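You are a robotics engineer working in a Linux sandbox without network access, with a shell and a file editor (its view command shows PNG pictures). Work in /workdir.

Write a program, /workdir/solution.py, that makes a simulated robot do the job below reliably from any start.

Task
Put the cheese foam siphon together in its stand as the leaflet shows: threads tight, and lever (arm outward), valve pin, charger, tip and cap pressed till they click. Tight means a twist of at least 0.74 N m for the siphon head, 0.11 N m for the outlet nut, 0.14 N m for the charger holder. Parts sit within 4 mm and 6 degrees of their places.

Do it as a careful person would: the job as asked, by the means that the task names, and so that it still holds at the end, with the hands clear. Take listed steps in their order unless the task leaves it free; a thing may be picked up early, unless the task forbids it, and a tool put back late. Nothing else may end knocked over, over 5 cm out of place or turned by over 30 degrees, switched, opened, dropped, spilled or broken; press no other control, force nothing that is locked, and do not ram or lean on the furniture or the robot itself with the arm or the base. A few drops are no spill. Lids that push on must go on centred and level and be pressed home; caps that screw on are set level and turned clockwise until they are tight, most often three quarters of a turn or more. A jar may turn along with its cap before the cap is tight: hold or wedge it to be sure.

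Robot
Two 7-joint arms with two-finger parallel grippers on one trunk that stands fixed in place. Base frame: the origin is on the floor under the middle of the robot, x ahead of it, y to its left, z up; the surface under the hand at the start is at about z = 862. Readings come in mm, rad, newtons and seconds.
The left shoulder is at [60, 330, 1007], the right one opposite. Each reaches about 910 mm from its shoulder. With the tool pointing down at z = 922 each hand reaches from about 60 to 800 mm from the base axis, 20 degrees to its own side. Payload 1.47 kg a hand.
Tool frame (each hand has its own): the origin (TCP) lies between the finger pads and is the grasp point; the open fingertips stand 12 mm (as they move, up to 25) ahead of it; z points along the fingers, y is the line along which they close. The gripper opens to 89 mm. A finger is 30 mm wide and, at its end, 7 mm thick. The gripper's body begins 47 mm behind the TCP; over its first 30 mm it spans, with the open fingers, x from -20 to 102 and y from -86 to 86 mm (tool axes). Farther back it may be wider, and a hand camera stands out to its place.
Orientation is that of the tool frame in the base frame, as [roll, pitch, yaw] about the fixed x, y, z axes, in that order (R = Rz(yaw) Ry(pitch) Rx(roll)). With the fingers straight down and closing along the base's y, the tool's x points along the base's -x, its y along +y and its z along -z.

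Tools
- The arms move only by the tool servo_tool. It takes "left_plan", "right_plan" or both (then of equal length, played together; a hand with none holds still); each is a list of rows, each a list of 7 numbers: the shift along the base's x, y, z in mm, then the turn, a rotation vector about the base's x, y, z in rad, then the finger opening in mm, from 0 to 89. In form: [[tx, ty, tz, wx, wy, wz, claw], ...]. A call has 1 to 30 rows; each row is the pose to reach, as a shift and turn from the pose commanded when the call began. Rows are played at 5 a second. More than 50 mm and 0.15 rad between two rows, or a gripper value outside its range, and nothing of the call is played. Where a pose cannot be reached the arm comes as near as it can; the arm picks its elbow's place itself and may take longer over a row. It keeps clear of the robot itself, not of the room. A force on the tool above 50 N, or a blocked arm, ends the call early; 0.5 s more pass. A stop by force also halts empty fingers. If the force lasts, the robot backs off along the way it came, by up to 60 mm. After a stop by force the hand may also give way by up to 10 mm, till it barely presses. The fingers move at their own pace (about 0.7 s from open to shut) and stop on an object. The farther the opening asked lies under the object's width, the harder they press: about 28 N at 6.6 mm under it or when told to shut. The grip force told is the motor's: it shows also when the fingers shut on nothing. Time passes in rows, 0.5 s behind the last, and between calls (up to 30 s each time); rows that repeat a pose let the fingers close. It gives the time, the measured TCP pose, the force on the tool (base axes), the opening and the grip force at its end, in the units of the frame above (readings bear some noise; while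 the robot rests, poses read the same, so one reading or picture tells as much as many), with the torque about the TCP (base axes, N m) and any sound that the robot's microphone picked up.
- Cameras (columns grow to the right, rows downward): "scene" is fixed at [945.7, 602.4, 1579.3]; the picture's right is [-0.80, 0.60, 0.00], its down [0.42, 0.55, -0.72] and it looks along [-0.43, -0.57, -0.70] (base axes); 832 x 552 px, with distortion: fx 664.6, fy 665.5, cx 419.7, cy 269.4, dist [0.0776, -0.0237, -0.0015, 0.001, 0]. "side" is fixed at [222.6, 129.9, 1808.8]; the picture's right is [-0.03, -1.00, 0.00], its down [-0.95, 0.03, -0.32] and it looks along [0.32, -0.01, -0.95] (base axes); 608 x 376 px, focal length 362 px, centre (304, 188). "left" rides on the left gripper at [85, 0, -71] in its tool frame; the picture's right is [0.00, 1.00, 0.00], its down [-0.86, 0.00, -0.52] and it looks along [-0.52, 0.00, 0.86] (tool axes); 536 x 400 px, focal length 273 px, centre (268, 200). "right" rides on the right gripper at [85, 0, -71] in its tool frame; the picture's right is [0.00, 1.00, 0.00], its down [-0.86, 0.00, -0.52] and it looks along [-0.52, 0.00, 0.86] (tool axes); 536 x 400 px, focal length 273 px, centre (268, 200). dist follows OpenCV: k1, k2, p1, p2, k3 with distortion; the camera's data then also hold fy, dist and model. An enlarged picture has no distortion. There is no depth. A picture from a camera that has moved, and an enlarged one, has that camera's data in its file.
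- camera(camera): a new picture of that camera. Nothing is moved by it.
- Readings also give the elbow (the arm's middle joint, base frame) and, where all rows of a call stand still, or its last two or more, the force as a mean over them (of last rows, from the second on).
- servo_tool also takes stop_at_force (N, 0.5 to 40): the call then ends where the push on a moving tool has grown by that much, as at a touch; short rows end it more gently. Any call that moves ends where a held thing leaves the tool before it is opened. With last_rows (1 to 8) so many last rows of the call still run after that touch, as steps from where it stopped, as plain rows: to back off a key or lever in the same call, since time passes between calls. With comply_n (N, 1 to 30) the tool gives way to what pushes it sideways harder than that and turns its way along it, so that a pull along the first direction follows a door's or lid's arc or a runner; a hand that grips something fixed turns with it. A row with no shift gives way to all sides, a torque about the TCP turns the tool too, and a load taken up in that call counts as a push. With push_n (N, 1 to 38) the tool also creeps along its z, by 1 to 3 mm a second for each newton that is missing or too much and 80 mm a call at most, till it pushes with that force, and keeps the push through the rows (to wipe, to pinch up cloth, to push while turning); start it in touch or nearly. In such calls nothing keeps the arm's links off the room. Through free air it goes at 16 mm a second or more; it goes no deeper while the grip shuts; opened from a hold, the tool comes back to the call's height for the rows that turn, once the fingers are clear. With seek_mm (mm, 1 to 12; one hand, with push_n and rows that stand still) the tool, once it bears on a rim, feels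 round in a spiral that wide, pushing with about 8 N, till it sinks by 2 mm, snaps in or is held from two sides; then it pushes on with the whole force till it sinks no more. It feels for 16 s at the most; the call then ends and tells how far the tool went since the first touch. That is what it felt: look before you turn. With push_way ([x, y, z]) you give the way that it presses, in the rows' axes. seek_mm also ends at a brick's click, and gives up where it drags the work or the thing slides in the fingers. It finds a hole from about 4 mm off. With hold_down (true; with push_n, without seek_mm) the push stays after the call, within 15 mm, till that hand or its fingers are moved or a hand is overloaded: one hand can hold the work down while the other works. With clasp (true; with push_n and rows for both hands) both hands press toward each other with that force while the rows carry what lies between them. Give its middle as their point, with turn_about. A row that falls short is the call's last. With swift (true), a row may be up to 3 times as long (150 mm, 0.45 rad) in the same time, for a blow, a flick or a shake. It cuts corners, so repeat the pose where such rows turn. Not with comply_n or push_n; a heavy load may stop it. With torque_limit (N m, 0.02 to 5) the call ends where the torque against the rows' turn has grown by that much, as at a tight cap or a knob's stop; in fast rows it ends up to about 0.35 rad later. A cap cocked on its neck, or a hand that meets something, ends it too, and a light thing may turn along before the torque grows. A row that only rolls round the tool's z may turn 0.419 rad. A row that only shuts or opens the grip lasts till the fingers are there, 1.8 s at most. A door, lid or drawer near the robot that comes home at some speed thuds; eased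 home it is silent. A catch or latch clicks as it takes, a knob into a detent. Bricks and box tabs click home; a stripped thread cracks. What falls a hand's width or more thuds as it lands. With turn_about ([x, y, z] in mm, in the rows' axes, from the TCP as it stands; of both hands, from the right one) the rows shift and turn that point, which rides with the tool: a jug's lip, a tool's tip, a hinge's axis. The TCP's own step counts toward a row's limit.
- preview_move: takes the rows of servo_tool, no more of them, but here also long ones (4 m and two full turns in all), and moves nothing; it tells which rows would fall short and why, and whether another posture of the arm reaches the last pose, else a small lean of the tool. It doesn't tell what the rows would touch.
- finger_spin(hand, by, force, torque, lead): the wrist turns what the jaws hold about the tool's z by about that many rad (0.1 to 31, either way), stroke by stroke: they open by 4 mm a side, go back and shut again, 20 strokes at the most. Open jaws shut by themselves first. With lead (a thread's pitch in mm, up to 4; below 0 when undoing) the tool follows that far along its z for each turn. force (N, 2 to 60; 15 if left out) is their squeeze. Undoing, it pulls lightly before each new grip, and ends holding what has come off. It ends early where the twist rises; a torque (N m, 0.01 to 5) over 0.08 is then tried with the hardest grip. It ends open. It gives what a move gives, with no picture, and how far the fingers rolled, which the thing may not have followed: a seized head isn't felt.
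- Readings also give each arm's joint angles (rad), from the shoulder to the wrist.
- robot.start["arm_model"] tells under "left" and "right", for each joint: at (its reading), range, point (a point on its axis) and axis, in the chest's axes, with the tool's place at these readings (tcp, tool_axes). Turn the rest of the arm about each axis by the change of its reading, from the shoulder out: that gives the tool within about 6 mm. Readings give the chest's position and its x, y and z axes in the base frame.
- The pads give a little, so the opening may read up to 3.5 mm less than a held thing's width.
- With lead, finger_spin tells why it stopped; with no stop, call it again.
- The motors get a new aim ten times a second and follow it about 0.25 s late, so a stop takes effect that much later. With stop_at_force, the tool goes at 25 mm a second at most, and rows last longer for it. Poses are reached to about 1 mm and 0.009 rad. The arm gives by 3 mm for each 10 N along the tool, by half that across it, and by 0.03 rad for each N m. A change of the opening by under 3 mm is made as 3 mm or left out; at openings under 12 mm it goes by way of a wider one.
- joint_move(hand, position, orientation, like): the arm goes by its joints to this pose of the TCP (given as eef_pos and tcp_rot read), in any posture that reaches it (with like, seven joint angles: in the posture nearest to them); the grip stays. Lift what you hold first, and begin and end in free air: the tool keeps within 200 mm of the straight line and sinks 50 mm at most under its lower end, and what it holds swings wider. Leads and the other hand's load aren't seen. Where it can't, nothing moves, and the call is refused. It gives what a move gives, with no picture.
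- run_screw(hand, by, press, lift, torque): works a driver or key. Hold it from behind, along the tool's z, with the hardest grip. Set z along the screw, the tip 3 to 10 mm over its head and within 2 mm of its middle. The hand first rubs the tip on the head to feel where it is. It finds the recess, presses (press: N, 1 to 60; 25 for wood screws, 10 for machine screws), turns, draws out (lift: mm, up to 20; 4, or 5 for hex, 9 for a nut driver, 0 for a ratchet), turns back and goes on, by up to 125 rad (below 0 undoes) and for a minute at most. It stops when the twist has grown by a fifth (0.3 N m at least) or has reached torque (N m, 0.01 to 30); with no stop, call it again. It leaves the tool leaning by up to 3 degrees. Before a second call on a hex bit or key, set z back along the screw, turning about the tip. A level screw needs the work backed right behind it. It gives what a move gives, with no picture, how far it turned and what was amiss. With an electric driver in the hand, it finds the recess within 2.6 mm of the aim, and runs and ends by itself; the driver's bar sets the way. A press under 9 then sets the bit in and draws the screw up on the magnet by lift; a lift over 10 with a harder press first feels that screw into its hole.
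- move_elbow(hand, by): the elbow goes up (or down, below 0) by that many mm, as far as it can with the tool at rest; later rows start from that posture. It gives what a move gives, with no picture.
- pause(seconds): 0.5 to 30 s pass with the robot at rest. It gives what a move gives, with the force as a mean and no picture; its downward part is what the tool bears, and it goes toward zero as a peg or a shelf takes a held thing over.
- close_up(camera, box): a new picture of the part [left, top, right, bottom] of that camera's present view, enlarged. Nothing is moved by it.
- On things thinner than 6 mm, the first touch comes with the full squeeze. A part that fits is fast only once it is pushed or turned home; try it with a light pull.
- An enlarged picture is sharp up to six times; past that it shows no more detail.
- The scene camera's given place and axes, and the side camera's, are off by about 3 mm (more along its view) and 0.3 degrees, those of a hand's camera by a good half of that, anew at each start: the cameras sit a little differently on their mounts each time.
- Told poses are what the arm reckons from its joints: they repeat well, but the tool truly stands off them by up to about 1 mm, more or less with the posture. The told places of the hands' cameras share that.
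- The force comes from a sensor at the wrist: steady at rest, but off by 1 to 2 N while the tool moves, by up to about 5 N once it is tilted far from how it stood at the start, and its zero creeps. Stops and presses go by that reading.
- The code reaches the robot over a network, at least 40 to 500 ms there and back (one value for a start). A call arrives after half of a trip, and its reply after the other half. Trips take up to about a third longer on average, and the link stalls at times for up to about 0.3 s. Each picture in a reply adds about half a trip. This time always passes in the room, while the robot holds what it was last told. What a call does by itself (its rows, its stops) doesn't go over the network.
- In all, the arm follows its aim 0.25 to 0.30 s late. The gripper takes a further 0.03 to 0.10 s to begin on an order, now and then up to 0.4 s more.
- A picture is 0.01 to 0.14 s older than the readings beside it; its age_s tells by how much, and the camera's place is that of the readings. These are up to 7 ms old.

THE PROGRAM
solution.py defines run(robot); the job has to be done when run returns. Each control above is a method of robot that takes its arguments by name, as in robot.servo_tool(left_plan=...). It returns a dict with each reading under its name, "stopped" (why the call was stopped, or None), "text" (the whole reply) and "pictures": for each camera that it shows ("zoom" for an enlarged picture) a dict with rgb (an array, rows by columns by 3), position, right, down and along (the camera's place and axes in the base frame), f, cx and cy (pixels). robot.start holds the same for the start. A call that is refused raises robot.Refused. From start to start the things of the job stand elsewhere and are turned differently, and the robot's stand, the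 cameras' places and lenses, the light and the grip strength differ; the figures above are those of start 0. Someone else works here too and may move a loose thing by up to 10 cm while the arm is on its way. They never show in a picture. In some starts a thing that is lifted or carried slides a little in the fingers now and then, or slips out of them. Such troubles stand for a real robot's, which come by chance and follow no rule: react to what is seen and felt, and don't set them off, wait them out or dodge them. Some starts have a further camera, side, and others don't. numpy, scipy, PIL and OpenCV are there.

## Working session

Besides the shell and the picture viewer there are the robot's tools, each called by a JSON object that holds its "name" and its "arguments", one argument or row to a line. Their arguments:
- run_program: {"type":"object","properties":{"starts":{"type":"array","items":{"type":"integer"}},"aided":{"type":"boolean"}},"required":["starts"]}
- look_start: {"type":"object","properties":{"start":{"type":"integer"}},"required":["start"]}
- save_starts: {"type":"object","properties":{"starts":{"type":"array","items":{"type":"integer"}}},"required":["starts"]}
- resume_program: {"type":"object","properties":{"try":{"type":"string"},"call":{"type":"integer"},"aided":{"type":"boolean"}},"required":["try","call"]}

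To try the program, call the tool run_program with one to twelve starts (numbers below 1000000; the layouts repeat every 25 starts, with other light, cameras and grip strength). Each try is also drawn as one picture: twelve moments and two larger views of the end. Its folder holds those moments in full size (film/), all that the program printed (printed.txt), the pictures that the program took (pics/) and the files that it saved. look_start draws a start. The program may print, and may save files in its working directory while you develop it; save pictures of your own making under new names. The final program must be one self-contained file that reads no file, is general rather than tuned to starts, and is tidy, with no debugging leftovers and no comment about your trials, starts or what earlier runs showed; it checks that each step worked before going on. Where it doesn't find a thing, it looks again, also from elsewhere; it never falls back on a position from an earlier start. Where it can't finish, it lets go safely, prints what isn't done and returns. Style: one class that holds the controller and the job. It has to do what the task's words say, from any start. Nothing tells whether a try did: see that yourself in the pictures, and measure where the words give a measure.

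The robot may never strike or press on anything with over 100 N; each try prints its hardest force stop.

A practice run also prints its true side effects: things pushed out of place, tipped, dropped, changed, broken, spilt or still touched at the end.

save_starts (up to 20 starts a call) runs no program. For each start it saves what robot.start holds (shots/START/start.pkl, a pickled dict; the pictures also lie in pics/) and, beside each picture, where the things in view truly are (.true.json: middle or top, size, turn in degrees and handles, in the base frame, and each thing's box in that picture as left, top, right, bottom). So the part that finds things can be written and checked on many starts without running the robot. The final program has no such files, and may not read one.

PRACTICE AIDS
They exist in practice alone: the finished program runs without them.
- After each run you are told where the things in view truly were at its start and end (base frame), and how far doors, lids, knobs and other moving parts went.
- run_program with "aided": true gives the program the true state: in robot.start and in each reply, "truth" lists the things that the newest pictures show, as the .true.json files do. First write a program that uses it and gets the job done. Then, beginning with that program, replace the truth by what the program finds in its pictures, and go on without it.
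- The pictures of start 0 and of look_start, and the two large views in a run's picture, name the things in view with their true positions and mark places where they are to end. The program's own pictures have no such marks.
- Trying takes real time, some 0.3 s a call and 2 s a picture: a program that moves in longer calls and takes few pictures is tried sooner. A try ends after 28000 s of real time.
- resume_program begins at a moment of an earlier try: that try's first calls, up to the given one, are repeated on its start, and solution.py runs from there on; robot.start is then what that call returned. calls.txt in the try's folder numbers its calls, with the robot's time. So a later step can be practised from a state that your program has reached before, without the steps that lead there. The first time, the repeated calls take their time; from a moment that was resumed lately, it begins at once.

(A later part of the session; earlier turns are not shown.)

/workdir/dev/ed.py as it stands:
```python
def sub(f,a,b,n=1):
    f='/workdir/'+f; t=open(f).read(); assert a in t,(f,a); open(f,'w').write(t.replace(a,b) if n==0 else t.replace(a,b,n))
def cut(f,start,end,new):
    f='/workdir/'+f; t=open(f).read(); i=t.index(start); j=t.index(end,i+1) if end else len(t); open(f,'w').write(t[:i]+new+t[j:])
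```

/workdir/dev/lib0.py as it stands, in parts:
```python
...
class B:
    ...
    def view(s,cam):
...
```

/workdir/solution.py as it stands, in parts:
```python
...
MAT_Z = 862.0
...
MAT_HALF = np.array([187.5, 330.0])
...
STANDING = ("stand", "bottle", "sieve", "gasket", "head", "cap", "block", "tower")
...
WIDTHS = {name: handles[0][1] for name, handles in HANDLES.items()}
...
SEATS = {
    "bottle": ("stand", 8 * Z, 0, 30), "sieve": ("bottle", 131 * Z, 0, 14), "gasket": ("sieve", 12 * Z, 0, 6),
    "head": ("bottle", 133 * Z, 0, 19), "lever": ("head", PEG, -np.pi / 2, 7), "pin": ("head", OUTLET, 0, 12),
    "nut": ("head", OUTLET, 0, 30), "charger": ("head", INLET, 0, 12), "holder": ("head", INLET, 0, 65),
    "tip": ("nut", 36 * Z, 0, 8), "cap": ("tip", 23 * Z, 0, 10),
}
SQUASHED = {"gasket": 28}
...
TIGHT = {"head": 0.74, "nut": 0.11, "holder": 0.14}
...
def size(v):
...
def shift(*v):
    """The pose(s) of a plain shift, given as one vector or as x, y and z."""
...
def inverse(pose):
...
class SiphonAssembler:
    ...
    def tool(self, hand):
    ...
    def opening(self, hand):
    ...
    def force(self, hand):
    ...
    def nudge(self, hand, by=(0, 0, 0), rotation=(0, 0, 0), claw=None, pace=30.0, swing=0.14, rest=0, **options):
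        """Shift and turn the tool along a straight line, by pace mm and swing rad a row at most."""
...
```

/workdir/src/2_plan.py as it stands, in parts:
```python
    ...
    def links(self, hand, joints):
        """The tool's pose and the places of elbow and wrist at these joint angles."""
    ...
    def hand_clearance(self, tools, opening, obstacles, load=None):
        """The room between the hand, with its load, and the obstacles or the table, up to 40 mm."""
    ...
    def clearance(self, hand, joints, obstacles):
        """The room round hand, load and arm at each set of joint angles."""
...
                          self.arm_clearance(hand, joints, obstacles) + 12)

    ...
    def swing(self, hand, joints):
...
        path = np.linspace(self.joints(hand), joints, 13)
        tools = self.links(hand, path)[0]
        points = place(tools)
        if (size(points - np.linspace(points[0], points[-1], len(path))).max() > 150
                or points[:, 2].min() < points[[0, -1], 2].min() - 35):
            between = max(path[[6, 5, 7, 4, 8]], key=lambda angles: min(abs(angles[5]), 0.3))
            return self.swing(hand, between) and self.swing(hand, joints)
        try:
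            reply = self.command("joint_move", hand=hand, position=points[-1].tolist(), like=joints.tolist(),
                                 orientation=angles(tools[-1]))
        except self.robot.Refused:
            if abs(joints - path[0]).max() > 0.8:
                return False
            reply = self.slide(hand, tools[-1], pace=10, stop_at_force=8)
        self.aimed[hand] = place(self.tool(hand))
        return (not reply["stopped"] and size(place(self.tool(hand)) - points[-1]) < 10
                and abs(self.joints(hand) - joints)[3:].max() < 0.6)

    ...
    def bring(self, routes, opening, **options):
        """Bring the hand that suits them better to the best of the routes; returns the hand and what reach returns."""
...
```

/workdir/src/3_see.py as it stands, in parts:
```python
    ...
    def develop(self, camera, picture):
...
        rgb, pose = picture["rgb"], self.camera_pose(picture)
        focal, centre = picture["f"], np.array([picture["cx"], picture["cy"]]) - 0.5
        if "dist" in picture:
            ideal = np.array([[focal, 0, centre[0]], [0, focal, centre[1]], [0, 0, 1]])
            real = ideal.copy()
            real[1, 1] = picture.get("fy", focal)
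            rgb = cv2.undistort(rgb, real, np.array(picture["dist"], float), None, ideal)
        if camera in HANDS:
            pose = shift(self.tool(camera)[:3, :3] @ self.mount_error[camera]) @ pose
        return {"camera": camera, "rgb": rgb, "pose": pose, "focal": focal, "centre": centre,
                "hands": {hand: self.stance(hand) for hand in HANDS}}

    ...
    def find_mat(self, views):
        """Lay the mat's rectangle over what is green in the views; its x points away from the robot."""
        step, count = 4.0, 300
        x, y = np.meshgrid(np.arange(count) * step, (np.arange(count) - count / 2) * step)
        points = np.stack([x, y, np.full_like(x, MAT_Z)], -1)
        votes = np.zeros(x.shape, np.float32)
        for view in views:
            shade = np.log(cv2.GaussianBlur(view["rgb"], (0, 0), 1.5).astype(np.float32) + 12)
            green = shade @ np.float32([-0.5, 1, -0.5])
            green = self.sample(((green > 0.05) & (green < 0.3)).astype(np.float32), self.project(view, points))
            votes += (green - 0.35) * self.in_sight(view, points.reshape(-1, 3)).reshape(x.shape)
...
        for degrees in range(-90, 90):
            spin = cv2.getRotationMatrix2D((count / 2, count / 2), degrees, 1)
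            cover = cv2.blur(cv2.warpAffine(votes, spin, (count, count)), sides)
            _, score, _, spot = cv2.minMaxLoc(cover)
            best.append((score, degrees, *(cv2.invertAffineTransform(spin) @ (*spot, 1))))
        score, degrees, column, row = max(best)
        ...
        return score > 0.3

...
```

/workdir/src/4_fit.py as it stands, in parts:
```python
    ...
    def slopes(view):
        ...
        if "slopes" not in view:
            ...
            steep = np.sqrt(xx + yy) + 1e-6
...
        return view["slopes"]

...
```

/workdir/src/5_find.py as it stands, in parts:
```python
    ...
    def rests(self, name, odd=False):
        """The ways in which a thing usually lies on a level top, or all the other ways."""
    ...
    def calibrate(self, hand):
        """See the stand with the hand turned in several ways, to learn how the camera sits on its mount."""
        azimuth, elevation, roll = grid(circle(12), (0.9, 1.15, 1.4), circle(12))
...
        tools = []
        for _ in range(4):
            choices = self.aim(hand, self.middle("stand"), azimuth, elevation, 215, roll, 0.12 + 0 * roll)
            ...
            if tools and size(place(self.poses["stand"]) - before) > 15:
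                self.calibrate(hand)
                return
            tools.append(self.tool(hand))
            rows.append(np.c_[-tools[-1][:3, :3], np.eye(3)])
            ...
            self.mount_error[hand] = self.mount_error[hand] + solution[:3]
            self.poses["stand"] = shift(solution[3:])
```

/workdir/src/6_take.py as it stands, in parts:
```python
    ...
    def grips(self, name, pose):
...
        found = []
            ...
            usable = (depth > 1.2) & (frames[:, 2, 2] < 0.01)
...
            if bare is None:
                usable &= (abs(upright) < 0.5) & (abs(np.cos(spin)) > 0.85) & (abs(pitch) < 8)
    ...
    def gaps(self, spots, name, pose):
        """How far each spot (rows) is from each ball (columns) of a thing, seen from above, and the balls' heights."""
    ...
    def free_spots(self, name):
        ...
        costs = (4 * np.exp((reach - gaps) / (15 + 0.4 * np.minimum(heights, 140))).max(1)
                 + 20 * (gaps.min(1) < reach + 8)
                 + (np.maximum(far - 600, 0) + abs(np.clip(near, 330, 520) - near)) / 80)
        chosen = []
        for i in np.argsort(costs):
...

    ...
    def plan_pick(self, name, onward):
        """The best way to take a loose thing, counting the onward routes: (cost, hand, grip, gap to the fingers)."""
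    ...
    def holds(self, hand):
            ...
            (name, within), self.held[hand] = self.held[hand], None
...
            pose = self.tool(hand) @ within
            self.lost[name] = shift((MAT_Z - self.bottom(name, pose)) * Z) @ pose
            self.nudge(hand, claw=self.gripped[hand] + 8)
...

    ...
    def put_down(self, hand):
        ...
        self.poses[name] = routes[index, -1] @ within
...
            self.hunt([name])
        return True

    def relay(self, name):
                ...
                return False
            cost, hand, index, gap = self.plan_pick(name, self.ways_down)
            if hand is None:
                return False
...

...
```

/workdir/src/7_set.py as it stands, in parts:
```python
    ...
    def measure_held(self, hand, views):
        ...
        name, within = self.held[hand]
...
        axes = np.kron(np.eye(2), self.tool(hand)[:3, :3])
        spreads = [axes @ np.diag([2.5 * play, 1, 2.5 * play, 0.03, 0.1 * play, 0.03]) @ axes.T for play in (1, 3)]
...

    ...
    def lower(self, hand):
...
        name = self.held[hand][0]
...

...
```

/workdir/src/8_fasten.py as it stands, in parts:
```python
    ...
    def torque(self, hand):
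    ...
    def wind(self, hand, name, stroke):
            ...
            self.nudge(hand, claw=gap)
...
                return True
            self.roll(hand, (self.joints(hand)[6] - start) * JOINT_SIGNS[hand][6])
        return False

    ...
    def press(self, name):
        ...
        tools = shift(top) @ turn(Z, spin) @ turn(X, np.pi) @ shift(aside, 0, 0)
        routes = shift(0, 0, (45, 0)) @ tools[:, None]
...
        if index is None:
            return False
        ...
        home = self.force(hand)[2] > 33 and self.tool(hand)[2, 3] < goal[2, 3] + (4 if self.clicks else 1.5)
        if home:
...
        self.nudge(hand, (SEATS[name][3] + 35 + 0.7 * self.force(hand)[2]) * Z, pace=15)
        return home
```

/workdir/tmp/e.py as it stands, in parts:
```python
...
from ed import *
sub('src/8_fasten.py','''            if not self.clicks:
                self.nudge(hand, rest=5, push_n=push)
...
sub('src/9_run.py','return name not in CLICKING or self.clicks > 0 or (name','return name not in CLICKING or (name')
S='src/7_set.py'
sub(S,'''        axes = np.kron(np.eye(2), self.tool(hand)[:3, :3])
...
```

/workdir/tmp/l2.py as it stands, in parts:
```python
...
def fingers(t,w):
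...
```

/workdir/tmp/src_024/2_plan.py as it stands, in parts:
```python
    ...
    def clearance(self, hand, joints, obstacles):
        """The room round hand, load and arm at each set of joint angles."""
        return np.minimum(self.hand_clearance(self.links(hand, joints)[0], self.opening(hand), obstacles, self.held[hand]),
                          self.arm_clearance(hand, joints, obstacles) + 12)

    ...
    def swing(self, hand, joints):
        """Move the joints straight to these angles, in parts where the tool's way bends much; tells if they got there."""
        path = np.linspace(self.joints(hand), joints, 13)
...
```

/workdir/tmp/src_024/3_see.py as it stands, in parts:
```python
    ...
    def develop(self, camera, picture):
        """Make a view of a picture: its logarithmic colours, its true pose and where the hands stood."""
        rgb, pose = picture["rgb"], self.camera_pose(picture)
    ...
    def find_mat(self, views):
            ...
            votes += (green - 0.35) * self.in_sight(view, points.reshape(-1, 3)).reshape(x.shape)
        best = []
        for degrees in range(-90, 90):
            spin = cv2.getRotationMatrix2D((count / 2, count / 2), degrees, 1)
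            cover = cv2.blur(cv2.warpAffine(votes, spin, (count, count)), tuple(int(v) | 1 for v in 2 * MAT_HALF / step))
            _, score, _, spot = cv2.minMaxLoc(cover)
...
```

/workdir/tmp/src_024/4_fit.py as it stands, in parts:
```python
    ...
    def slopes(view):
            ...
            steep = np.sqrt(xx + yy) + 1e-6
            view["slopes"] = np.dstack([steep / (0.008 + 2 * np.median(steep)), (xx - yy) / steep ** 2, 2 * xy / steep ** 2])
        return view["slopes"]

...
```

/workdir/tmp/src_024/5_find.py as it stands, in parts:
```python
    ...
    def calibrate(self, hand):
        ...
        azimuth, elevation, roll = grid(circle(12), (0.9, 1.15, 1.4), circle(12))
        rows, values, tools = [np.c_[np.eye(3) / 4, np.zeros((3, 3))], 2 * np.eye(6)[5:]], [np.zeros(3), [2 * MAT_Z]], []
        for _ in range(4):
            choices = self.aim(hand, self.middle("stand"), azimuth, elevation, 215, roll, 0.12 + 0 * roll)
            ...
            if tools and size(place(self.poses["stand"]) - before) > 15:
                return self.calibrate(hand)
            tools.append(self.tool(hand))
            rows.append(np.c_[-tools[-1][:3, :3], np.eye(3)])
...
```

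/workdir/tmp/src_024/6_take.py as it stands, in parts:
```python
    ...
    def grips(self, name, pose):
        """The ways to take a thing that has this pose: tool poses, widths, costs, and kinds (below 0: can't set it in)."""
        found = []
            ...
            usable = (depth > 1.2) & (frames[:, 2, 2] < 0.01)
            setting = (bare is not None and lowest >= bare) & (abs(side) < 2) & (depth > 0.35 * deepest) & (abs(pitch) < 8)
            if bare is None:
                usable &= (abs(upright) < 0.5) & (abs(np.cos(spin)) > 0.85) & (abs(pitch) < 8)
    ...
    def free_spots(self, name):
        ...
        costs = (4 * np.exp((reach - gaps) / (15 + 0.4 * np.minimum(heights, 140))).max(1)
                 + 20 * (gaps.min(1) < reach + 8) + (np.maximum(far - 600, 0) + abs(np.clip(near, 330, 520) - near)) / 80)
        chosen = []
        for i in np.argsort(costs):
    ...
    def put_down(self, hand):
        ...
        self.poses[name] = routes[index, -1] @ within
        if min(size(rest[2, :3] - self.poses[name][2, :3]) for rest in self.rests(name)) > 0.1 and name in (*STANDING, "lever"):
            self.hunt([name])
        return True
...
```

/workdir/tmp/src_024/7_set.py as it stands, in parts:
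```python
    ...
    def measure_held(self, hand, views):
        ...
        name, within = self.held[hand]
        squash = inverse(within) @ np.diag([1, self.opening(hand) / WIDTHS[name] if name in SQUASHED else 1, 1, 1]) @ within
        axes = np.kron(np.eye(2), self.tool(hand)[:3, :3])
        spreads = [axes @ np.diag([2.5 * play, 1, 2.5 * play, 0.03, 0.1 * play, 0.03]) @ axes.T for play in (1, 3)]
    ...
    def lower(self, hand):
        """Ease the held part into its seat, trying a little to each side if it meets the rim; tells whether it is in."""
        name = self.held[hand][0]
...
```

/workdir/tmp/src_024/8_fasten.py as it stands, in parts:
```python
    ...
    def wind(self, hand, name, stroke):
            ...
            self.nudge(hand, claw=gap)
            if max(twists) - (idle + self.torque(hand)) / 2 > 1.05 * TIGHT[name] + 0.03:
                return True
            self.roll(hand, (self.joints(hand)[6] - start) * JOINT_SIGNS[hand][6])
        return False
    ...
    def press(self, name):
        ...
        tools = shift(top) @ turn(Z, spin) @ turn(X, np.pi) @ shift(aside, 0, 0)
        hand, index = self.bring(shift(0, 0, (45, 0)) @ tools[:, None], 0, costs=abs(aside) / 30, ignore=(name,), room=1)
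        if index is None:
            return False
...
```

```bash
cd /workdir && cp -r src tmp/src_024 && cat > tmp/ed_final.py <<'EOF'
import sys
sys.path.insert(0, 'dev')
from ed import sub
sub('src/2_plan.py', '''        return np.minimum(self.hand_clearance(self.links(hand, joints)[0], self.opening(hand), obstacles, self.held[hand]),
''', '''        tools = self.links(hand, joints)[0]
        return np.minimum(self.hand_clearance(tools, self.opening(hand), obstacles, self.held[hand]),
''')
sub('src/2_plan.py', '''"""Move the joints straight to these angles, in parts where the tool's way bends much; tells if they got there."""''',
 '''"""Move the joints to these angles, in parts where the tool's way bends much; tells whether they got there."""''')
sub('src/3_see.py', '''        best = []
        for degrees in range(-90, 90):''', '''        best, sides = [], tuple(int(v) | 1 for v in 2 * MAT_HALF / step)
        for degrees in range(-90, 90):''')
sub('src/3_see.py', '''(count, count)), tuple(int(v) | 1 for v in 2 * MAT_HALF / step))''', '''(count, count)), sides)''')
sub('src/3_see.py', '''"""Make a view of a picture: its logarithmic colours, its true pose and where the hands stood."""''',
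 '''"""Make a view of a picture: its undistorted colours, its true pose and where the hands stood."""''')
sub('src/4_fit.py', '''            view["slopes"] = np.dstack([steep / (0.008 + 2 * np.median(steep)), (xx - yy) / steep ** 2, 2 * xy / steep ** 2])
''', '''            faint = 0.008 + 2 * np.median(steep)
            view["slopes"] = np.dstack([steep / faint, (xx - yy) / steep ** 2, 2 * xy / steep ** 2])
''')
sub('src/5_find.py', '''        rows, values, tools = [np.c_[np.eye(3) / 4, np.zeros((3, 3))], 2 * np.eye(6)[5:]], [np.zeros(3), [2 * MAT_Z]], []
''', '''        rows, values = [np.c_[np.eye(3) / 4, np.zeros((3, 3))], 2 * np.eye(6)[5:]], [np.zeros(3), [2 * MAT_Z]]
        tools = []
''')
sub('src/5_find.py', '''            self.poses["stand"] = shift(solution[3:])
        return len(tools) > 2
''', '''            self.poses["stand"] = shift(solution[3:])
''')
sub('src/5_find.py', '''                return self.calibrate(hand)
''', '''                self.calibrate(hand)
                return
''')
sub('src/6_take.py', '''"""The ways to take a thing that has this pose: tool poses, widths, costs, and kinds (below 0: can't set it in)."""''',
 '''"""The ways to take a thing at this pose: tool poses, widths, costs, and kinds (below 0: can't set it in)."""''')
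sub('src/6_take.py', '''            setting = (bare is not None and lowest >= bare) & (abs(side) < 2) & (depth > 0.35 * deepest) & (abs(pitch) < 8)
''', '''            setting = ((bare is not None and lowest >= bare) & (abs(side) < 2) & (depth > 0.35 * deepest)
                       & (abs(pitch) < 8))
''')
sub('src/6_take.py', '''                 + 20 * (gaps.min(1) < reach + 8) + (np.maximum(far - 600, 0) + abs(np.clip(near, 330, 520) - near)) / 80)
''', '''                 + 20 * (gaps.min(1) < reach + 8)
                 + (np.maximum(far - 600, 0) + abs(np.clip(near, 330, 520) - near)) / 80)
''')
sub('src/6_take.py', '''        if min(size(rest[2, :3] - self.poses[name][2, :3]) for rest in self.rests(name)) > 0.1 and name in (*STANDING, "lever"):
''', '''        toppling = min(size(rest[2, :3] - self.poses[name][2, :3]) for rest in self.rests(name)) > 0.1
        if toppling and name in (*STANDING, "lever"):
''')
sub('src/6_take.py', '''            pose = self.tool(hand) @ within
            self.lost[name] =''', '''            print(f"The {name} has slipped from the fingers.")
            pose = self.tool(hand) @ within
            self.lost[name] =''')
sub('src/7_set.py', '''        squash = inverse(within) @ np.diag([1, self.opening(hand) / WIDTHS[name] if name in SQUASHED else 1, 1, 1]) @ within
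''', '''        narrowing = self.opening(hand) / WIDTHS[name] if name in SQUASHED else 1
        squash = inverse(within) @ np.diag([1, narrowing, 1, 1]) @ within
''')
sub('src/7_set.py', '''"""Ease the held part into its seat, trying a little to each side if it meets the rim; tells whether it is in."""''',
 '''"""Ease the held part into its seat, trying to each side if it meets the rim; tells whether it is in."""''')
sub('src/8_fasten.py', '''        hand, index = self.bring(shift(0, 0, (45, 0)) @ tools[:, None], 0, costs=abs(aside) / 30, ignore=(name,), room=1)
''', '''        routes = shift(0, 0, (45, 0)) @ tools[:, None]
        hand, index = self.bring(routes, 0, costs=abs(aside) / 30, ignore=(name,), room=1)
''')
sub('src/8_fasten.py', '''            if max(twists) - (idle + self.torque(hand)) / 2 > 1.05 * TIGHT[name] + 0.03:
                return True
''', '''            reached = max(twists) - (idle + self.torque(hand)) / 2
            if reached > 1.05 * TIGHT[name] + 0.03:
                print(f"The {name} is tight at {reached:.2f} N m.")
                return True
''')
sub('src/8_fasten.py', '''        self.nudge(hand, (SEATS[name][3] + 35 + 0.7 * self.force(hand)[2]) * Z, pace=15)
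''', '''        if home:
            print(f"The {name} is pressed home, {'with' if self.clicks else 'without'} a click.")
        self.nudge(hand, (SEATS[name][3] + 35 + 0.7 * self.force(hand)[2]) * Z, pace=15)
''')
EOF
python3 tmp/ed_final.py && dev/mk && awk 'length>120' solution.py && grep -nE "open\(|pickle|truth|import os|savefig|imwrite" solution.py; python3 - <<'EOF'
import ast,re
src=open('/workdir/solution.py').read()
t=ast.parse(src)
names=[n.name for n in ast.walk(t) if isinstance(n,(ast.FunctionDef,ast.ClassDef))]
for n in t.body:
    if isinstance(n,ast.Assign):
        for x in ast.walk(n.targets[0]):
            if isinstance(x,ast.Name): names.append(x.id)
print('unused',[n for n in names if len(re.findall(r'\b'+n+r'\b',src))<2])
for f in ast.walk(t):
    if isinstance(f,ast.FunctionDef):
        st={x.id for x in ast.walk(f) if isinstance(x,ast.Name) and isinstance(x.ctx,ast.Store)}|{a.arg for a in f.args.args}
        ld={x.id for x in ast.walk(f) if isinstance(x,ast.Name) and isinstance(x.ctx,ast.Load)}
        u=st-ld-{'_','self'}
        if u: print(f.name,u)
EOF
```

```text
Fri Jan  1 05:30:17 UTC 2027
unused ['__init__']
relay {'cost'}
```

```bash
cd /workdir && python3 - <<'EOF'
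import sys
sys.path.insert(0,'dev')
from ed import sub
sub('src/6_take.py','            cost, hand, index, gap = self.plan_pick(name, self.ways_down)\n','            _, hand, index, gap = self.plan_pick(name, self.ways_down)\n')
EOF
dev/mk && md5sum solution.py && cp solution.py tmp/final_v1.py
```

```text
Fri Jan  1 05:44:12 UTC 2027
611fd8386d4988e0cc849cce3a55cb85  solution.py
```

{"name": "run_program", "arguments": {
  "starts": [20,21,22,23,24,101,102,104]
}}

```text
start 20: the program ran to its end; ended at 1338 s after 753 calls; force stops 0; side effects: none; picture: runs/025_start20/film.png
truly, at the start (base frame, mm): siphon stand middle [618.0, -32.0, 881.0], turned -27.0 degrees; siphon bottle middle [662.0, 175.0, 934.0], turned -53.0 degrees; neck sieve middle [771.0, 175.0, 871.0], turned -42.0 degrees; head gasket middle [558.0, 84.0, 867.0], turned -52.0 degrees; siphon head middle [622.0, 263.0, 884.0], turned 69.0 degrees; siphon lever middle [287.0, -175.0, 868.0], turned -88.0 degrees; brass valve pin middle [314.0, -112.0, 866.0], turned 124.0 degrees; outlet nut middle [237.0, -62.0, 873.0], turned 95.0 degrees; gas charger middle [407.0, -30.0, 871.0], turned -41.0 degrees; charger holder middle [363.0, -69.0, 875.0], turned -23.0 degrees; foam tip middle [442.0, 97.0, 871.0], turned -85.0 degrees; tip cap middle [470.0, 28.0, 871.0], turned -20.0 degrees; small drying block middle [476.0, -193.0, 878.0], turned -135.0 degrees
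truly, at the end (base frame, mm): siphon stand middle [498.0, -45.0, 881.0], turned -27.0 degrees; siphon bottle middle [499.0, -44.0, 942.0], turned -9.0 degrees; neck sieve middle [499.0, -45.0, 1010.0], turned -64.0 degrees; head gasket middle [500.0, -44.0, 1018.0], turned -58.0 degrees; siphon head middle [499.0, -44.0, 1025.0], turned -114.0 degrees; siphon lever middle [469.0, -27.0, 1031.0], turned -117.0 degrees; brass valve pin middle [505.0, -29.0, 1050.0], turned -92.0 degrees; outlet nut middle [505.0, -29.0, 1057.0], turned 115.0 degrees; gas charger middle [493.0, -58.0, 1067.0], turned -79.0 degrees; charger holder middle [492.0, -58.0, 1074.0], turned -177.0 degrees; foam tip middle [505.0, -29.0, 1088.0], turned 64.0 degrees; tip cap middle [505.0, -29.0, 1104.0], turned 125.0 degrees; small drying block middle [476.0, -193.0, 878.0], turned -135.0 degrees
The head is tight at 0.94 N m.
The lever is pressed home, with a click.
The pin is pressed home, with a click.
The nut is tight at 0.18 N m.
The charger is pressed home, with a click.
The holder is tight at 0.24 N m.
The tip is pressed home, with a click.
The cap is pressed home, with a click.
The siphon is put together.

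start 21: the program ran to its end; ended at 1220 s after 644 calls; force stops 0; side effects: none; picture: runs/025_start21/film.png
truly, at the start (base frame, mm): siphon stand middle [507.0, -14.0, 881.0], turned -98.0 degrees; siphon bottle middle [656.0, -68.0, 934.0], turned -100.0 degrees; neck sieve middle [728.0, 47.0, 871.0], turned -36.0 degrees; head gasket middle [700.0, 145.0, 867.0], turned 167.0 degrees; siphon head middle [584.0, 156.0, 884.0], turned -94.0 degrees; siphon lever middle [277.0, -214.0, 868.0], turned 178.0 degrees; brass valve pin middle [362.0, 33.0, 866.0], turned -134.0 degrees; outlet nut middle [351.0, -49.0, 873.0], turned 61.0 degrees; gas charger middle [354.0, -260.0, 876.0], turned 129.0 degrees; charger holder middle [549.0, -169.0, 875.0], turned 129.0 degrees; foam tip middle [381.0, -134.0, 871.0], turned 149.0 degrees; tip cap middle [486.0, 133.0, 871.0], turned -1.0 degrees; small drying block middle [438.0, -235.0, 878.0], turned -142.0 degrees
truly, at the end (base frame, mm): siphon stand middle [481.0, -27.0, 881.0], turned -98.0 degrees; siphon bottle middle [482.0, -26.0, 942.0], turned -79.0 degrees; neck sieve middle [481.0, -26.0, 1010.0], turned -59.0 degrees; head gasket middle [482.0, -25.0, 1018.0], turned 145.0 degrees; siphon head middle [482.0, -26.0, 1025.0], turned 62.0 degrees; siphon lever middle [510.0, -44.0, 1031.0], turned 64.0 degrees; brass valve pin middle [474.0, -41.0, 1050.0], turned -175.0 degrees; outlet nut middle [474.0, -41.0, 1057.0], turned 104.0 degrees; gas charger middle [489.0, -12.0, 1067.0], turned -117.0 degrees; charger holder middle [489.0, -12.0, 1074.0], turned -120.0 degrees; foam tip middle [474.0, -41.0, 1088.0], turned -119.0 degrees; tip cap middle [474.0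, -41.0, 1104.0], turned 20.0 degrees; small drying block middle [438.0, -235.0, 878.0], turned -142.0 degrees
The head is tight at 0.98 N m.
The lever is pressed home, with a click.
The pin is pressed home, with a click.
The nut is tight at 0.20 N m.
The charger is pressed home, with a click.
The holder is tight at 0.22 N m.
The tip is pressed home, with a click.
The cap is pressed home, with a click.
The siphon is put together.

start 22: the program ran to its end; ended at 1072 s after 592 calls; force stops 0; side effects: none; picture: runs/025_start22/film.png
truly, at the start (base frame, mm): siphon stand middle [370.0, -23.0, 881.0], turned -65.0 degrees; siphon bottle middle [586.0, 79.0, 934.0], turned -129.0 degrees; neck sieve middle [733.0, 73.0, 871.0], turned -78.0 degrees; head gasket middle [522.0, 199.0, 867.0], turned -4.0 degrees; siphon head middle [732.0, 182.0, 884.0], turned -54.0 degrees; siphon lever middle [521.0, -238.0, 868.0], turned -171.0 degrees; brass valve pin middle [633.0, 190.0, 866.0], turned -90.0 degrees; outlet nut middle [632.0, 12.0, 873.0], turned -64.0 degrees; gas charger middle [466.0, -110.0, 871.0], turned 163.0 degrees; charger holder middle [540.0, -41.0, 875.0], turned 144.0 degrees; foam tip middle [620.0, -124.0, 871.0], turned 114.0 degrees; tip cap middle [655.0, -59.0, 871.0], turned -132.0 degrees; small drying block middle [476.0, -193.0, 878.0], turned -135.0 degrees
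truly, at the end (base frame, mm): siphon stand middle [370.0, -23.0, 881.0], turned -65.0 degrees; siphon bottle middle [371.0, -23.0, 942.0], turned -80.0 degrees; neck sieve middle [371.0, -22.0, 1010.0], turned -119.0 degrees; head gasket middle [371.0, -23.0, 1018.0], turned -17.0 degrees; siphon head middle [371.0, -23.0, 1025.0], turned 89.0 degrees; siphon lever middle [404.0, -26.0, 1031.0], turned 89.0 degrees; brass valve pin middle [371.0, -40.0, 1050.0], turned 45.0 degrees; outlet nut middle [371.0, -40.0, 1057.0], turned -57.0 degrees; gas charger middle [371.0, -7.0, 1067.0], turned 80.0 degrees; charger holder middle [371.0, -8.0, 1074.0], turned 171.0 degrees; foam tip middle [371.0, -40.0, 1088.0], turned -89.0 degrees; tip cap middle [371.0, -40.0, 1104.0], turned -72.0 degrees; small drying block middle [476.0, -193.0, 878.0], turned -135.0 degrees
The head is tight at 1.05 N m.
The lever is pressed home, with a click.
The pin is pressed home, with a click.
The nut is tight at 0.19 N m.
The charger is pressed home, with a click.
The holder is tight at 0.23 N m.
The tip is pressed home, with a click.
The cap is pressed home, with a click.
The siphon is put together.

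start 23: the program ran to its end; ended at 1084 s after 582 calls; force stops 0; side effects: none; picture: runs/025_start23/film.png
truly, at the start (base frame, mm): siphon stand middle [501.0, -28.0, 881.0], turned 133.0 degrees; siphon bottle middle [628.0, 82.0, 934.0], turned -43.0 degrees; neck sieve middle [686.0, 159.0, 871.0], turned 57.0 degrees; head gasket middle [622.0, 203.0, 867.0], turned 153.0 degrees; siphon head middle [658.0, -41.0, 884.0], turned 116.0 degrees; siphon lever middle [341.0, -37.0, 868.0], turned -81.0 degrees; brass valve pin middle [493.0, 152.0, 866.0], turned 10.0 degrees; outlet nut middle [385.0, -70.0, 873.0], turned -94.0 degrees; gas charger middle [528.0, -145.0, 871.0], turned 112.0 degrees; charger holder middle [359.0, -232.0, 875.0], turned -166.0 degrees; foam tip middle [296.0, -198.0, 871.0], turned 32.0 degrees; tip cap middle [306.0, -92.0, 871.0], turned -32.0 degrees; small drying block middle [525.0, -212.0, 878.0], turned -132.0 degrees
truly, at the end (base frame, mm): siphon stand middle [501.0, -28.0, 881.0], turned 133.0 degrees; siphon bottle middle [502.0, -28.0, 942.0], turned -16.0 degrees; neck sieve middle [502.0, -28.0, 1010.0], turned 26.0 degrees; head gasket middle [502.0, -29.0, 1018.0], turned 123.0 degrees; siphon head middle [502.0, -28.0, 1025.0], turned -52.0 degrees; siphon lever middle [473.0, -46.0, 1031.0], turned -53.0 degrees; brass valve pin middle [491.0, -15.0, 1050.0], turned 74.0 degrees; outlet nut middle [491.0, -15.0, 1057.0], turned 168.0 degrees; gas charger middle [511.0, -40.0, 1067.0], turned -64.0 degrees; charger holder middle [511.0, -40.0, 1074.0], turned -76.0 degrees; foam tip middle [491.0, -15.0, 1088.0], turned 124.0 degrees; tip cap middle [491.0, -15.0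, 1104.0], turned -118.0 degrees; small drying block middle [525.0, -212.0, 878.0], turned -132.0 degrees
The head is tight at 1.03 N m.
The lever is pressed home, with a click.
The pin is pressed home, with a click.
The nut is tight at 0.20 N m.
The charger is pressed home, with a click.
The holder is tight at 0.23 N m.
The tip is pressed home, with a click.
The cap is pressed home, with a click.
The siphon is put together.

start 24: the program ran to its end; ended at 1439 s after 674 calls; force stops 0; side effects: none; picture: runs/025_start24/film.png
truly, at the start (base frame, mm): siphon stand middle [409.0, -77.0, 881.0], turned -134.0 degrees; siphon bottle middle [620.0, -8.0, 934.0], turned -131.0 degrees; neck sieve middle [738.0, 277.0, 871.0], turned 53.0 degrees; head gasket middle [639.0, 241.0, 867.0], turned -62.0 degrees; siphon head middle [476.0, 42.0, 884.0], turned -75.0 degrees; siphon lever middle [493.0, -141.0, 873.0], turned -129.0 degrees; brass valve pin middle [500.0, -31.0, 866.0], turned -28.0 degrees; outlet nut middle [773.0, 95.0, 873.0], turned -67.0 degrees; gas charger middle [414.0, -218.0, 871.0], turned 114.0 degrees; charger holder middle [530.0, -240.0, 875.0], turned 66.0 degrees; foam tip middle [350.0, -176.0, 871.0], turned -170.0 degrees; tip cap middle [535.0, 82.0, 871.0], turned 109.0 degrees; small drying block middle [526.0, -126.0, 878.0], turned -140.0 degrees
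truly, at the end (base frame, mm): siphon stand middle [409.0, -77.0, 881.0], turned -134.0 degrees; siphon bottle middle [408.0, -77.0, 942.0], turned -171.0 degrees; neck sieve middle [408.0, -77.0, 1010.0], turned -78.0 degrees; head gasket middle [409.0, -76.0, 1018.0], turned 179.0 degrees; siphon head middle [408.0, -77.0, 1025.0], turned 29.0 degrees; siphon lever middle [472.0, 111.0, 873.0], turned -117.0 degrees; brass valve pin middle [500.0, -31.0, 866.0], turned -28.0 degrees; outlet nut middle [773.0, 95.0, 873.0], turned -67.0 degrees; gas charger middle [414.0, -218.0, 871.0], turned 114.0 degrees; charger holder middle [530.0, -240.0, 875.0], turned 66.0 degrees; foam tip middle [350.0, -176.0, 871.0], turned -170.0 degrees; tip cap middle [535.0, 82.0, 871.0], turned 109.0 degrees
The head is tight at 0.84 N m.
Not fitted: lever, pin, nut, charger, holder, tip, cap

start 101: the program ran to its end; ended at 1376 s after 695 calls; force stops 0; side effects: none; picture: runs/025_start101/film.png
truly, at the start (base frame, mm): siphon stand middle [523.0, -28.0, 881.0], turned -135.0 degrees; siphon bottle middle [590.0, -129.0, 934.0], turned 140.0 degrees; neck sieve middle [671.0, 19.0, 871.0], turned -21.0 degrees; head gasket middle [570.0, 215.0, 867.0], turned 143.0 degrees; siphon head middle [754.0, 66.0, 884.0], turned 24.0 degrees; siphon lever middle [253.0, -174.0, 868.0], turned 90.0 degrees; brass valve pin middle [310.0, -59.0, 866.0], turned 68.0 degrees; outlet nut middle [449.0, 38.0, 873.0], turned 1.0 degrees; gas charger middle [638.0, -57.0, 871.0], turned 71.0 degrees; charger holder middle [308.0, -282.0, 875.0], turned 134.0 degrees; foam tip middle [329.0, -119.0, 871.0], turned -144.0 degrees; tip cap middle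 [385.0, 50.0, 871.0], turned 79.0 degrees; small drying block middle [441.0, -228.0, 878.0], turned -135.0 degrees; leaflet middle [704.0, -309.0, 983.0], turned -141.0 degrees
truly, at the end (base frame, mm): siphon stand middle [491.0, -47.0, 881.0], turned -135.0 degrees; siphon bottle middle [491.0, -47.0, 942.0], turned -159.0 degrees; neck sieve middle [491.0, -46.0, 1010.0], turned 25.0 degrees; head gasket middle [492.0, -46.0, 1018.0], turned 162.0 degrees; siphon head middle [491.0, -47.0, 1025.0], turned -135.0 degrees; siphon lever middle [470.0, -21.0, 1031.0], turned -136.0 degrees; brass valve pin middle [503.0, -35.0, 1050.0], turned -69.0 degrees; outlet nut middle [503.0, -35.0, 1057.0], turned -24.0 degrees; gas charger middle [480.0, -57.0, 1067.0], turned -121.0 degrees; charger holder middle [480.0, -57.0, 1074.0], turned -109.0 degrees; foam tip middle [503.0, -35.0, 1088.0], turned 73.0 degrees; tip cap middle [503.0, -35.0, 1104.0], turned 71.0 degrees; small drying block middle [441.0, -228.0, 878.0], turned -135.0 degrees; leaflet middle [704.0, -309.0, 983.0], turned -141.0 degrees
The head is tight at 0.96 N m.
The lever is pressed home, with a click.
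The pin is pressed home, with a click.
The nut is tight at 0.18 N m.
The charger is pressed home, with a click.
The holder is tight at 0.23 N m.
The tip is pressed home, with a click.
The cap is pressed home, with a click.
The siphon is put together.

start 102: the program ran to its end; ended at 1167 s after 598 calls; force stops 0; side effects: none; picture: runs/025_start102/film.png
truly, at the start (base frame, mm): siphon stand middle [563.0, -36.0, 881.0], turned -139.0 degrees; siphon bottle middle [813.0, 0.0, 934.0], turned 5.0 degrees; neck sieve middle [658.0, 164.0, 871.0], turned 106.0 degrees; head gasket middle [474.0, 44.0, 867.0], turned -44.0 degrees; siphon head middle [691.0, 42.0, 884.0], turned -104.0 degrees; siphon lever middle [405.0, -116.0, 868.0], turned 109.0 degrees; brass valve pin middle [531.0, 73.0, 866.0], turned 1.0 degrees; outlet nut middle [737.0, -51.0, 873.0], turned 78.0 degrees; gas charger middle [546.0, -257.0, 871.0], turned -74.0 degrees; charger holder middle [676.0, -107.0, 875.0], turned -160.0 degrees; foam tip middle [438.0, -4.0, 871.0], turned 102.0 degrees; tip cap middle [355.0, -43.0, 871.0], turned -77.0 degrees; small drying block middle [489.0, -241.0, 878.0], turned -129.0 degrees
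truly, at the end (base frame, mm): siphon stand middle [505.0, -67.0, 881.0], turned -140.0 degrees; siphon bottle middle [506.0, -67.0, 942.0], turned 57.0 degrees; neck sieve middle [506.0, -67.0, 1010.0], turned 95.0 degrees; head gasket middle [506.0, -66.0, 1018.0], turned -53.0 degrees; siphon head middle [506.0, -67.0, 1025.0], turned 63.0 degrees; siphon lever middle [534.0, -86.0, 1031.0], turned 60.0 degrees; brass valve pin middle [498.0, -82.0, 1050.0], turned -177.0 degrees; outlet nut middle [498.0, -82.0, 1057.0], turned 156.0 degrees; gas charger middle [512.0, -54.0, 1067.0], turned -87.0 degrees; charger holder middle [512.0, -54.0, 1074.0], turned -114.0 degrees; foam tip middle [498.0, -82.0, 1088.0], turned -99.0 degrees; tip cap middle [498.0, -82.0, 1104.0], turned -63.0 degrees; small drying block middle [489.0, -241.0, 878.0], turned -129.0 degrees
The head is tight at 1.03 N m.
The lever is pressed home, with a click.
The pin is pressed home, with a click.
The nut is tight at 0.19 N m.
The charger is pressed home, with a click.
The holder is tight at 0.24 N m.
The tip is pressed home, with a click.
The cap is pressed home, with a click.
The siphon is put together.

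start 104: the program ran to its end; ended at 1192 s after 584 calls; force stops 0; side effects: none; picture: runs/025_start104/film.png
truly, at the start (base frame, mm): siphon stand middle [390.0, -50.0, 881.0], turned -90.0 degrees; siphon bottle middle [277.0, 100.0, 934.0], turned 89.0 degrees; neck sieve middle [425.0, 180.0, 871.0], turned 136.0 degrees; head gasket middle [367.0, 109.0, 867.0], turned 169.0 degrees; siphon head middle [257.0, 7.0, 884.0], turned 109.0 degrees; siphon lever middle [520.0, 52.0, 868.0], turned -67.0 degrees; brass valve pin middle [310.0, -23.0, 866.0], turned 170.0 degrees; outlet nut middle [256.0, -269.0, 873.0], turned 179.0 degrees; gas charger middle [513.0, -82.0, 871.0], turned -152.0 degrees; charger holder middle [296.0, -110.0, 875.0], turned 92.0 degrees; foam tip middle [543.0, -188.0, 871.0], turned -111.0 degrees; tip cap middle [373.0, -188.0, 871.0], turned 40.0 degrees; small drying block middle [473.0, -250.0, 878.0], turned -90.0 degrees; leaflet middle [707.0, -65.0, 983.0], turned -91.0 degrees
truly, at the end (base frame, mm): siphon stand middle [390.0, -50.0, 881.0], turned -90.0 degrees; siphon bottle middle [391.0, -50.0, 942.0], turned 58.0 degrees; neck sieve middle [391.0, -51.0, 1010.0], turned 91.0 degrees; head gasket middle [391.0, -50.0, 1018.0], turned 157.0 degrees; siphon head middle [391.0, -50.0, 1025.0], turned -94.0 degrees; siphon lever middle [358.0, -45.0, 1031.0], turned -93.0 degrees; brass valve pin middle [392.0, -33.0, 1050.0], turned 46.0 degrees; outlet nut middle [392.0, -33.0, 1057.0], turned 165.0 degrees; gas charger middle [390.0, -65.0, 1067.0], turned -94.0 degrees; charger holder middle [390.0, -65.0, 1074.0], turned -74.0 degrees; foam tip middle [392.0, -33.0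, 1088.0], turned 87.0 degrees; tip cap middle [392.0, -33.0, 1104.0], turned 112.0 degrees; small drying block middle [473.0, -250.0, 878.0], turned -90.0 degrees
The head is tight at 0.98 N m.
The lever is pressed home, with a click.
The pin is pressed home, with a click.
The nut is tight at 0.19 N m.
The charger is pressed home, with a click.
The holder is tight at 0.25 N m.
The tip is pressed home, with a click.
The cap is pressed home, with a click.
The siphon is put together.
```

View /workdir/runs/025_start24/film.png

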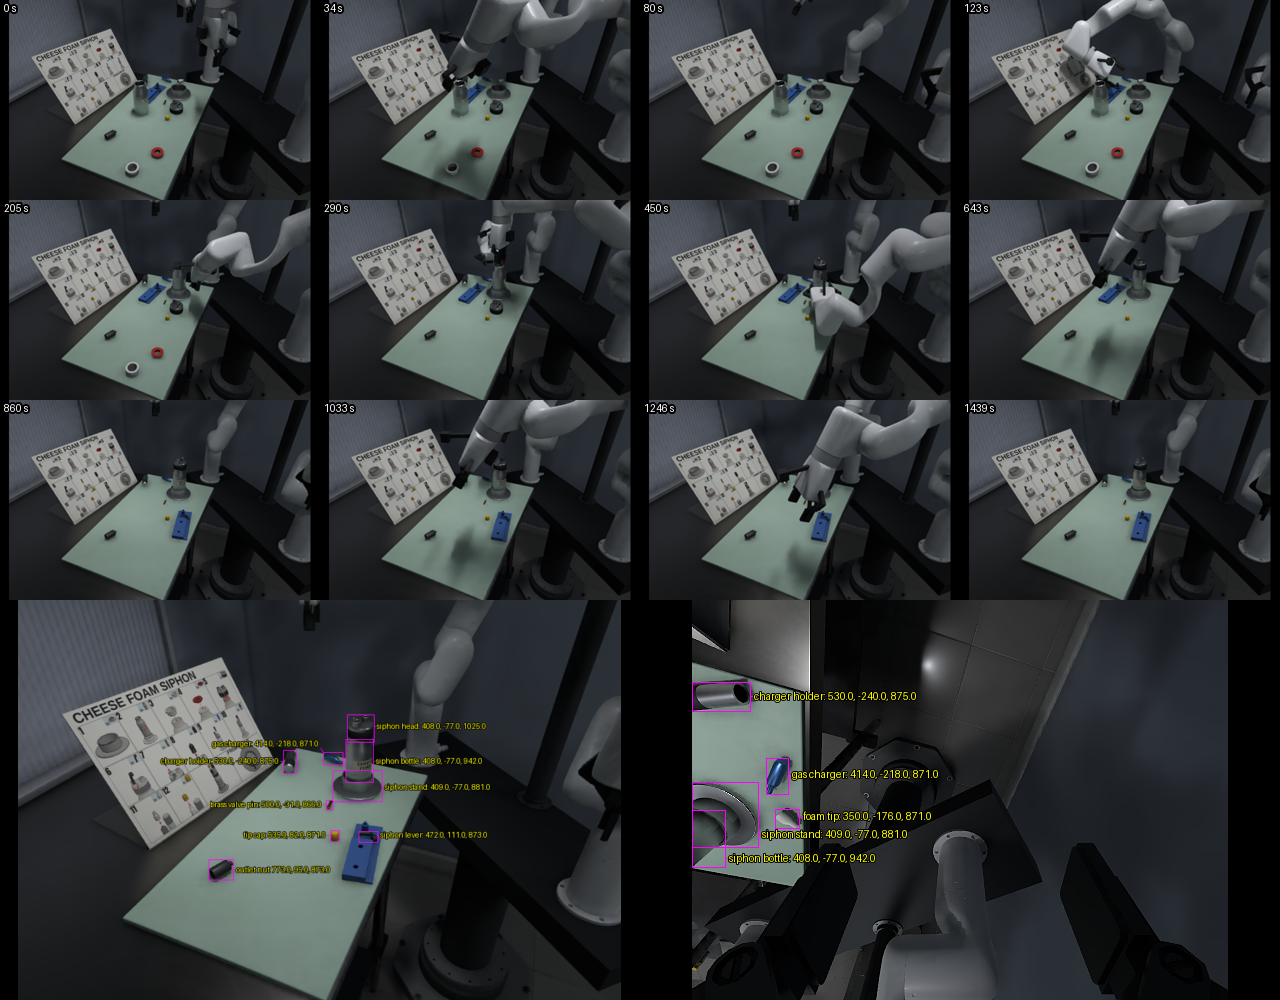

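```bash
cd /workdir; ls runs/025_start24 runs/025_start24/pics | head -20; ls runs/025_start24/pics | wc -l; sed -n '200,330p' runs/025_start24/calls.txt | cut -c1-200
```

```text
runs/025_start24:
calls.txt
film
film.png
pics
printed.txt
solution.py

runs/025_start24/pics:
000_left.json
000_left.png
000_right.json
000_right.png
000_scene.json
000_scene.png
000_side.json
000_side.png
005_zoom.json
005_zoom.png
007_zoom.json
704
200 399.8 s servo_tool
201 402.6 s servo_tool
202 403.9 s servo_tool
203 406.7 s servo_tool
204 408.7 s servo_tool
205 413.2 s servo_tool
206 414.5 s servo_tool
207 417.4 s servo_tool
208 419.3 s servo_tool
209 421.8 s servo_tool
210 422.9 s servo_tool
211 424.0 s servo_tool
212 425.1 s servo_tool
213 426.2 s servo_tool
214 427.3 s servo_tool
215 428.4 s servo_tool
216 429.6 s servo_tool
217 430.7 s servo_tool
218 431.8 s servo_tool
219 432.9 s servo_tool
220 434.0 s servo_tool
221 435.2 s servo_tool
222 436.3 s servo_tool
223 437.5 s servo_tool
224 438.6 s servo_tool
225 440.0 s servo_tool
226 441.5 s servo_tool
227 442.8 s servo_tool
228 444.8 s servo_tool
229 445.3 s close_up
230 449.6 s joint_move
231 451.2 s joint_move
232 453.0 s servo_tool
233 455.2 s joint_move
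234 455.6 s close_up
235 457.4 s joint_move
236 460.6 s joint_move
237 460.9 s close_up
238 468.8 s joint_move
239 470.9 s servo_tool
240 473.1 s joint_move
241 473.6 s close_up
242 477.2 s close_up
243 477.7 s close_up
244 478.2 s close_up
245 478.8 s close_up
246 480.9 s close_up
247 481.6 s close_up
248 482.3 s close_up
249 483.0 s close_up
250 483.7 s close_up
251 484.4 s close_up
252 487.8 s joint_move
253 488.1 s close_up
254 488.6 s close_up
255 489.1 s close_up
256 489.6 s close_up
257 491.2 s servo_tool
258 493.8 s joint_move
259 496.3 s joint_move
260 496.7 s close_up
261 497.2 s close_up
262 497.7 s close_up
263 498.2 s close_up
264 504.1 s close_up
265 513.1 s close_up
266 513.8 s close_up
267 514.5 s close_up
268 515.1 s close_up
269 515.8 s close_up
270 516.4 s close_up
271 546.9 s close_up
272 547.5 s close_up
273 548.2 s close_up
274 548.9 s close_up
275 549.4 s close_up
276 552.8 s joint_move
277 554.8 s joint_move
278 556.6 s joint_move
279 556.9 s close_up
280 565.8 s servo_tool
281 567.9 s joint_move
282 569.6 s joint_move
283 570.0 s close_up
284 572.5 s close_up
285 573.0 s close_up
286 573.5 s close_up
287 574.1 s close_up
288 575.9 s close_up
289 576.6 s close_up
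290 577.4 s close_up
291 578.0 s close_up
292 578.8 s close_up
293 579.5 s close_up
294 582.7 s joint_move
295 583.1 s close_up
296 583.6 s close_up
297 584.0 s close_up
298 584.6 s close_up
299 586.1 s servo_tool
300 588.6 s joint_move
301 590.9 s joint_move
302 591.2 s close_up
303 591.8 s close_up
304 592.4 s close_up
305 592.9 s close_up
306 599.1 s close_up
307 608.8 s close_up
308 609.4 s close_up
309 610.2 s close_up
310 610.8 s close_up
311 611.5 s close_up
312 612.1 s close_up
313 642.6 s close_up
314 643.2 s close_up
315 643.9 s close_up
316 644.4 s close_up
317 647.0 s joint_move
318 648.9 s joint_move
319 650.8 s joint_move
320 651.1 s close_up
321 659.8 s servo_tool
322 662.0 s joint_move
323 663.9 s joint_move
324 664.3 s close_up
325 666.6 s close_up
326 667.1 s close_up
327 667.6 s close_up
328 668.1 s close_up
329 669.7 s close_up
330 670.5 s close_up
```

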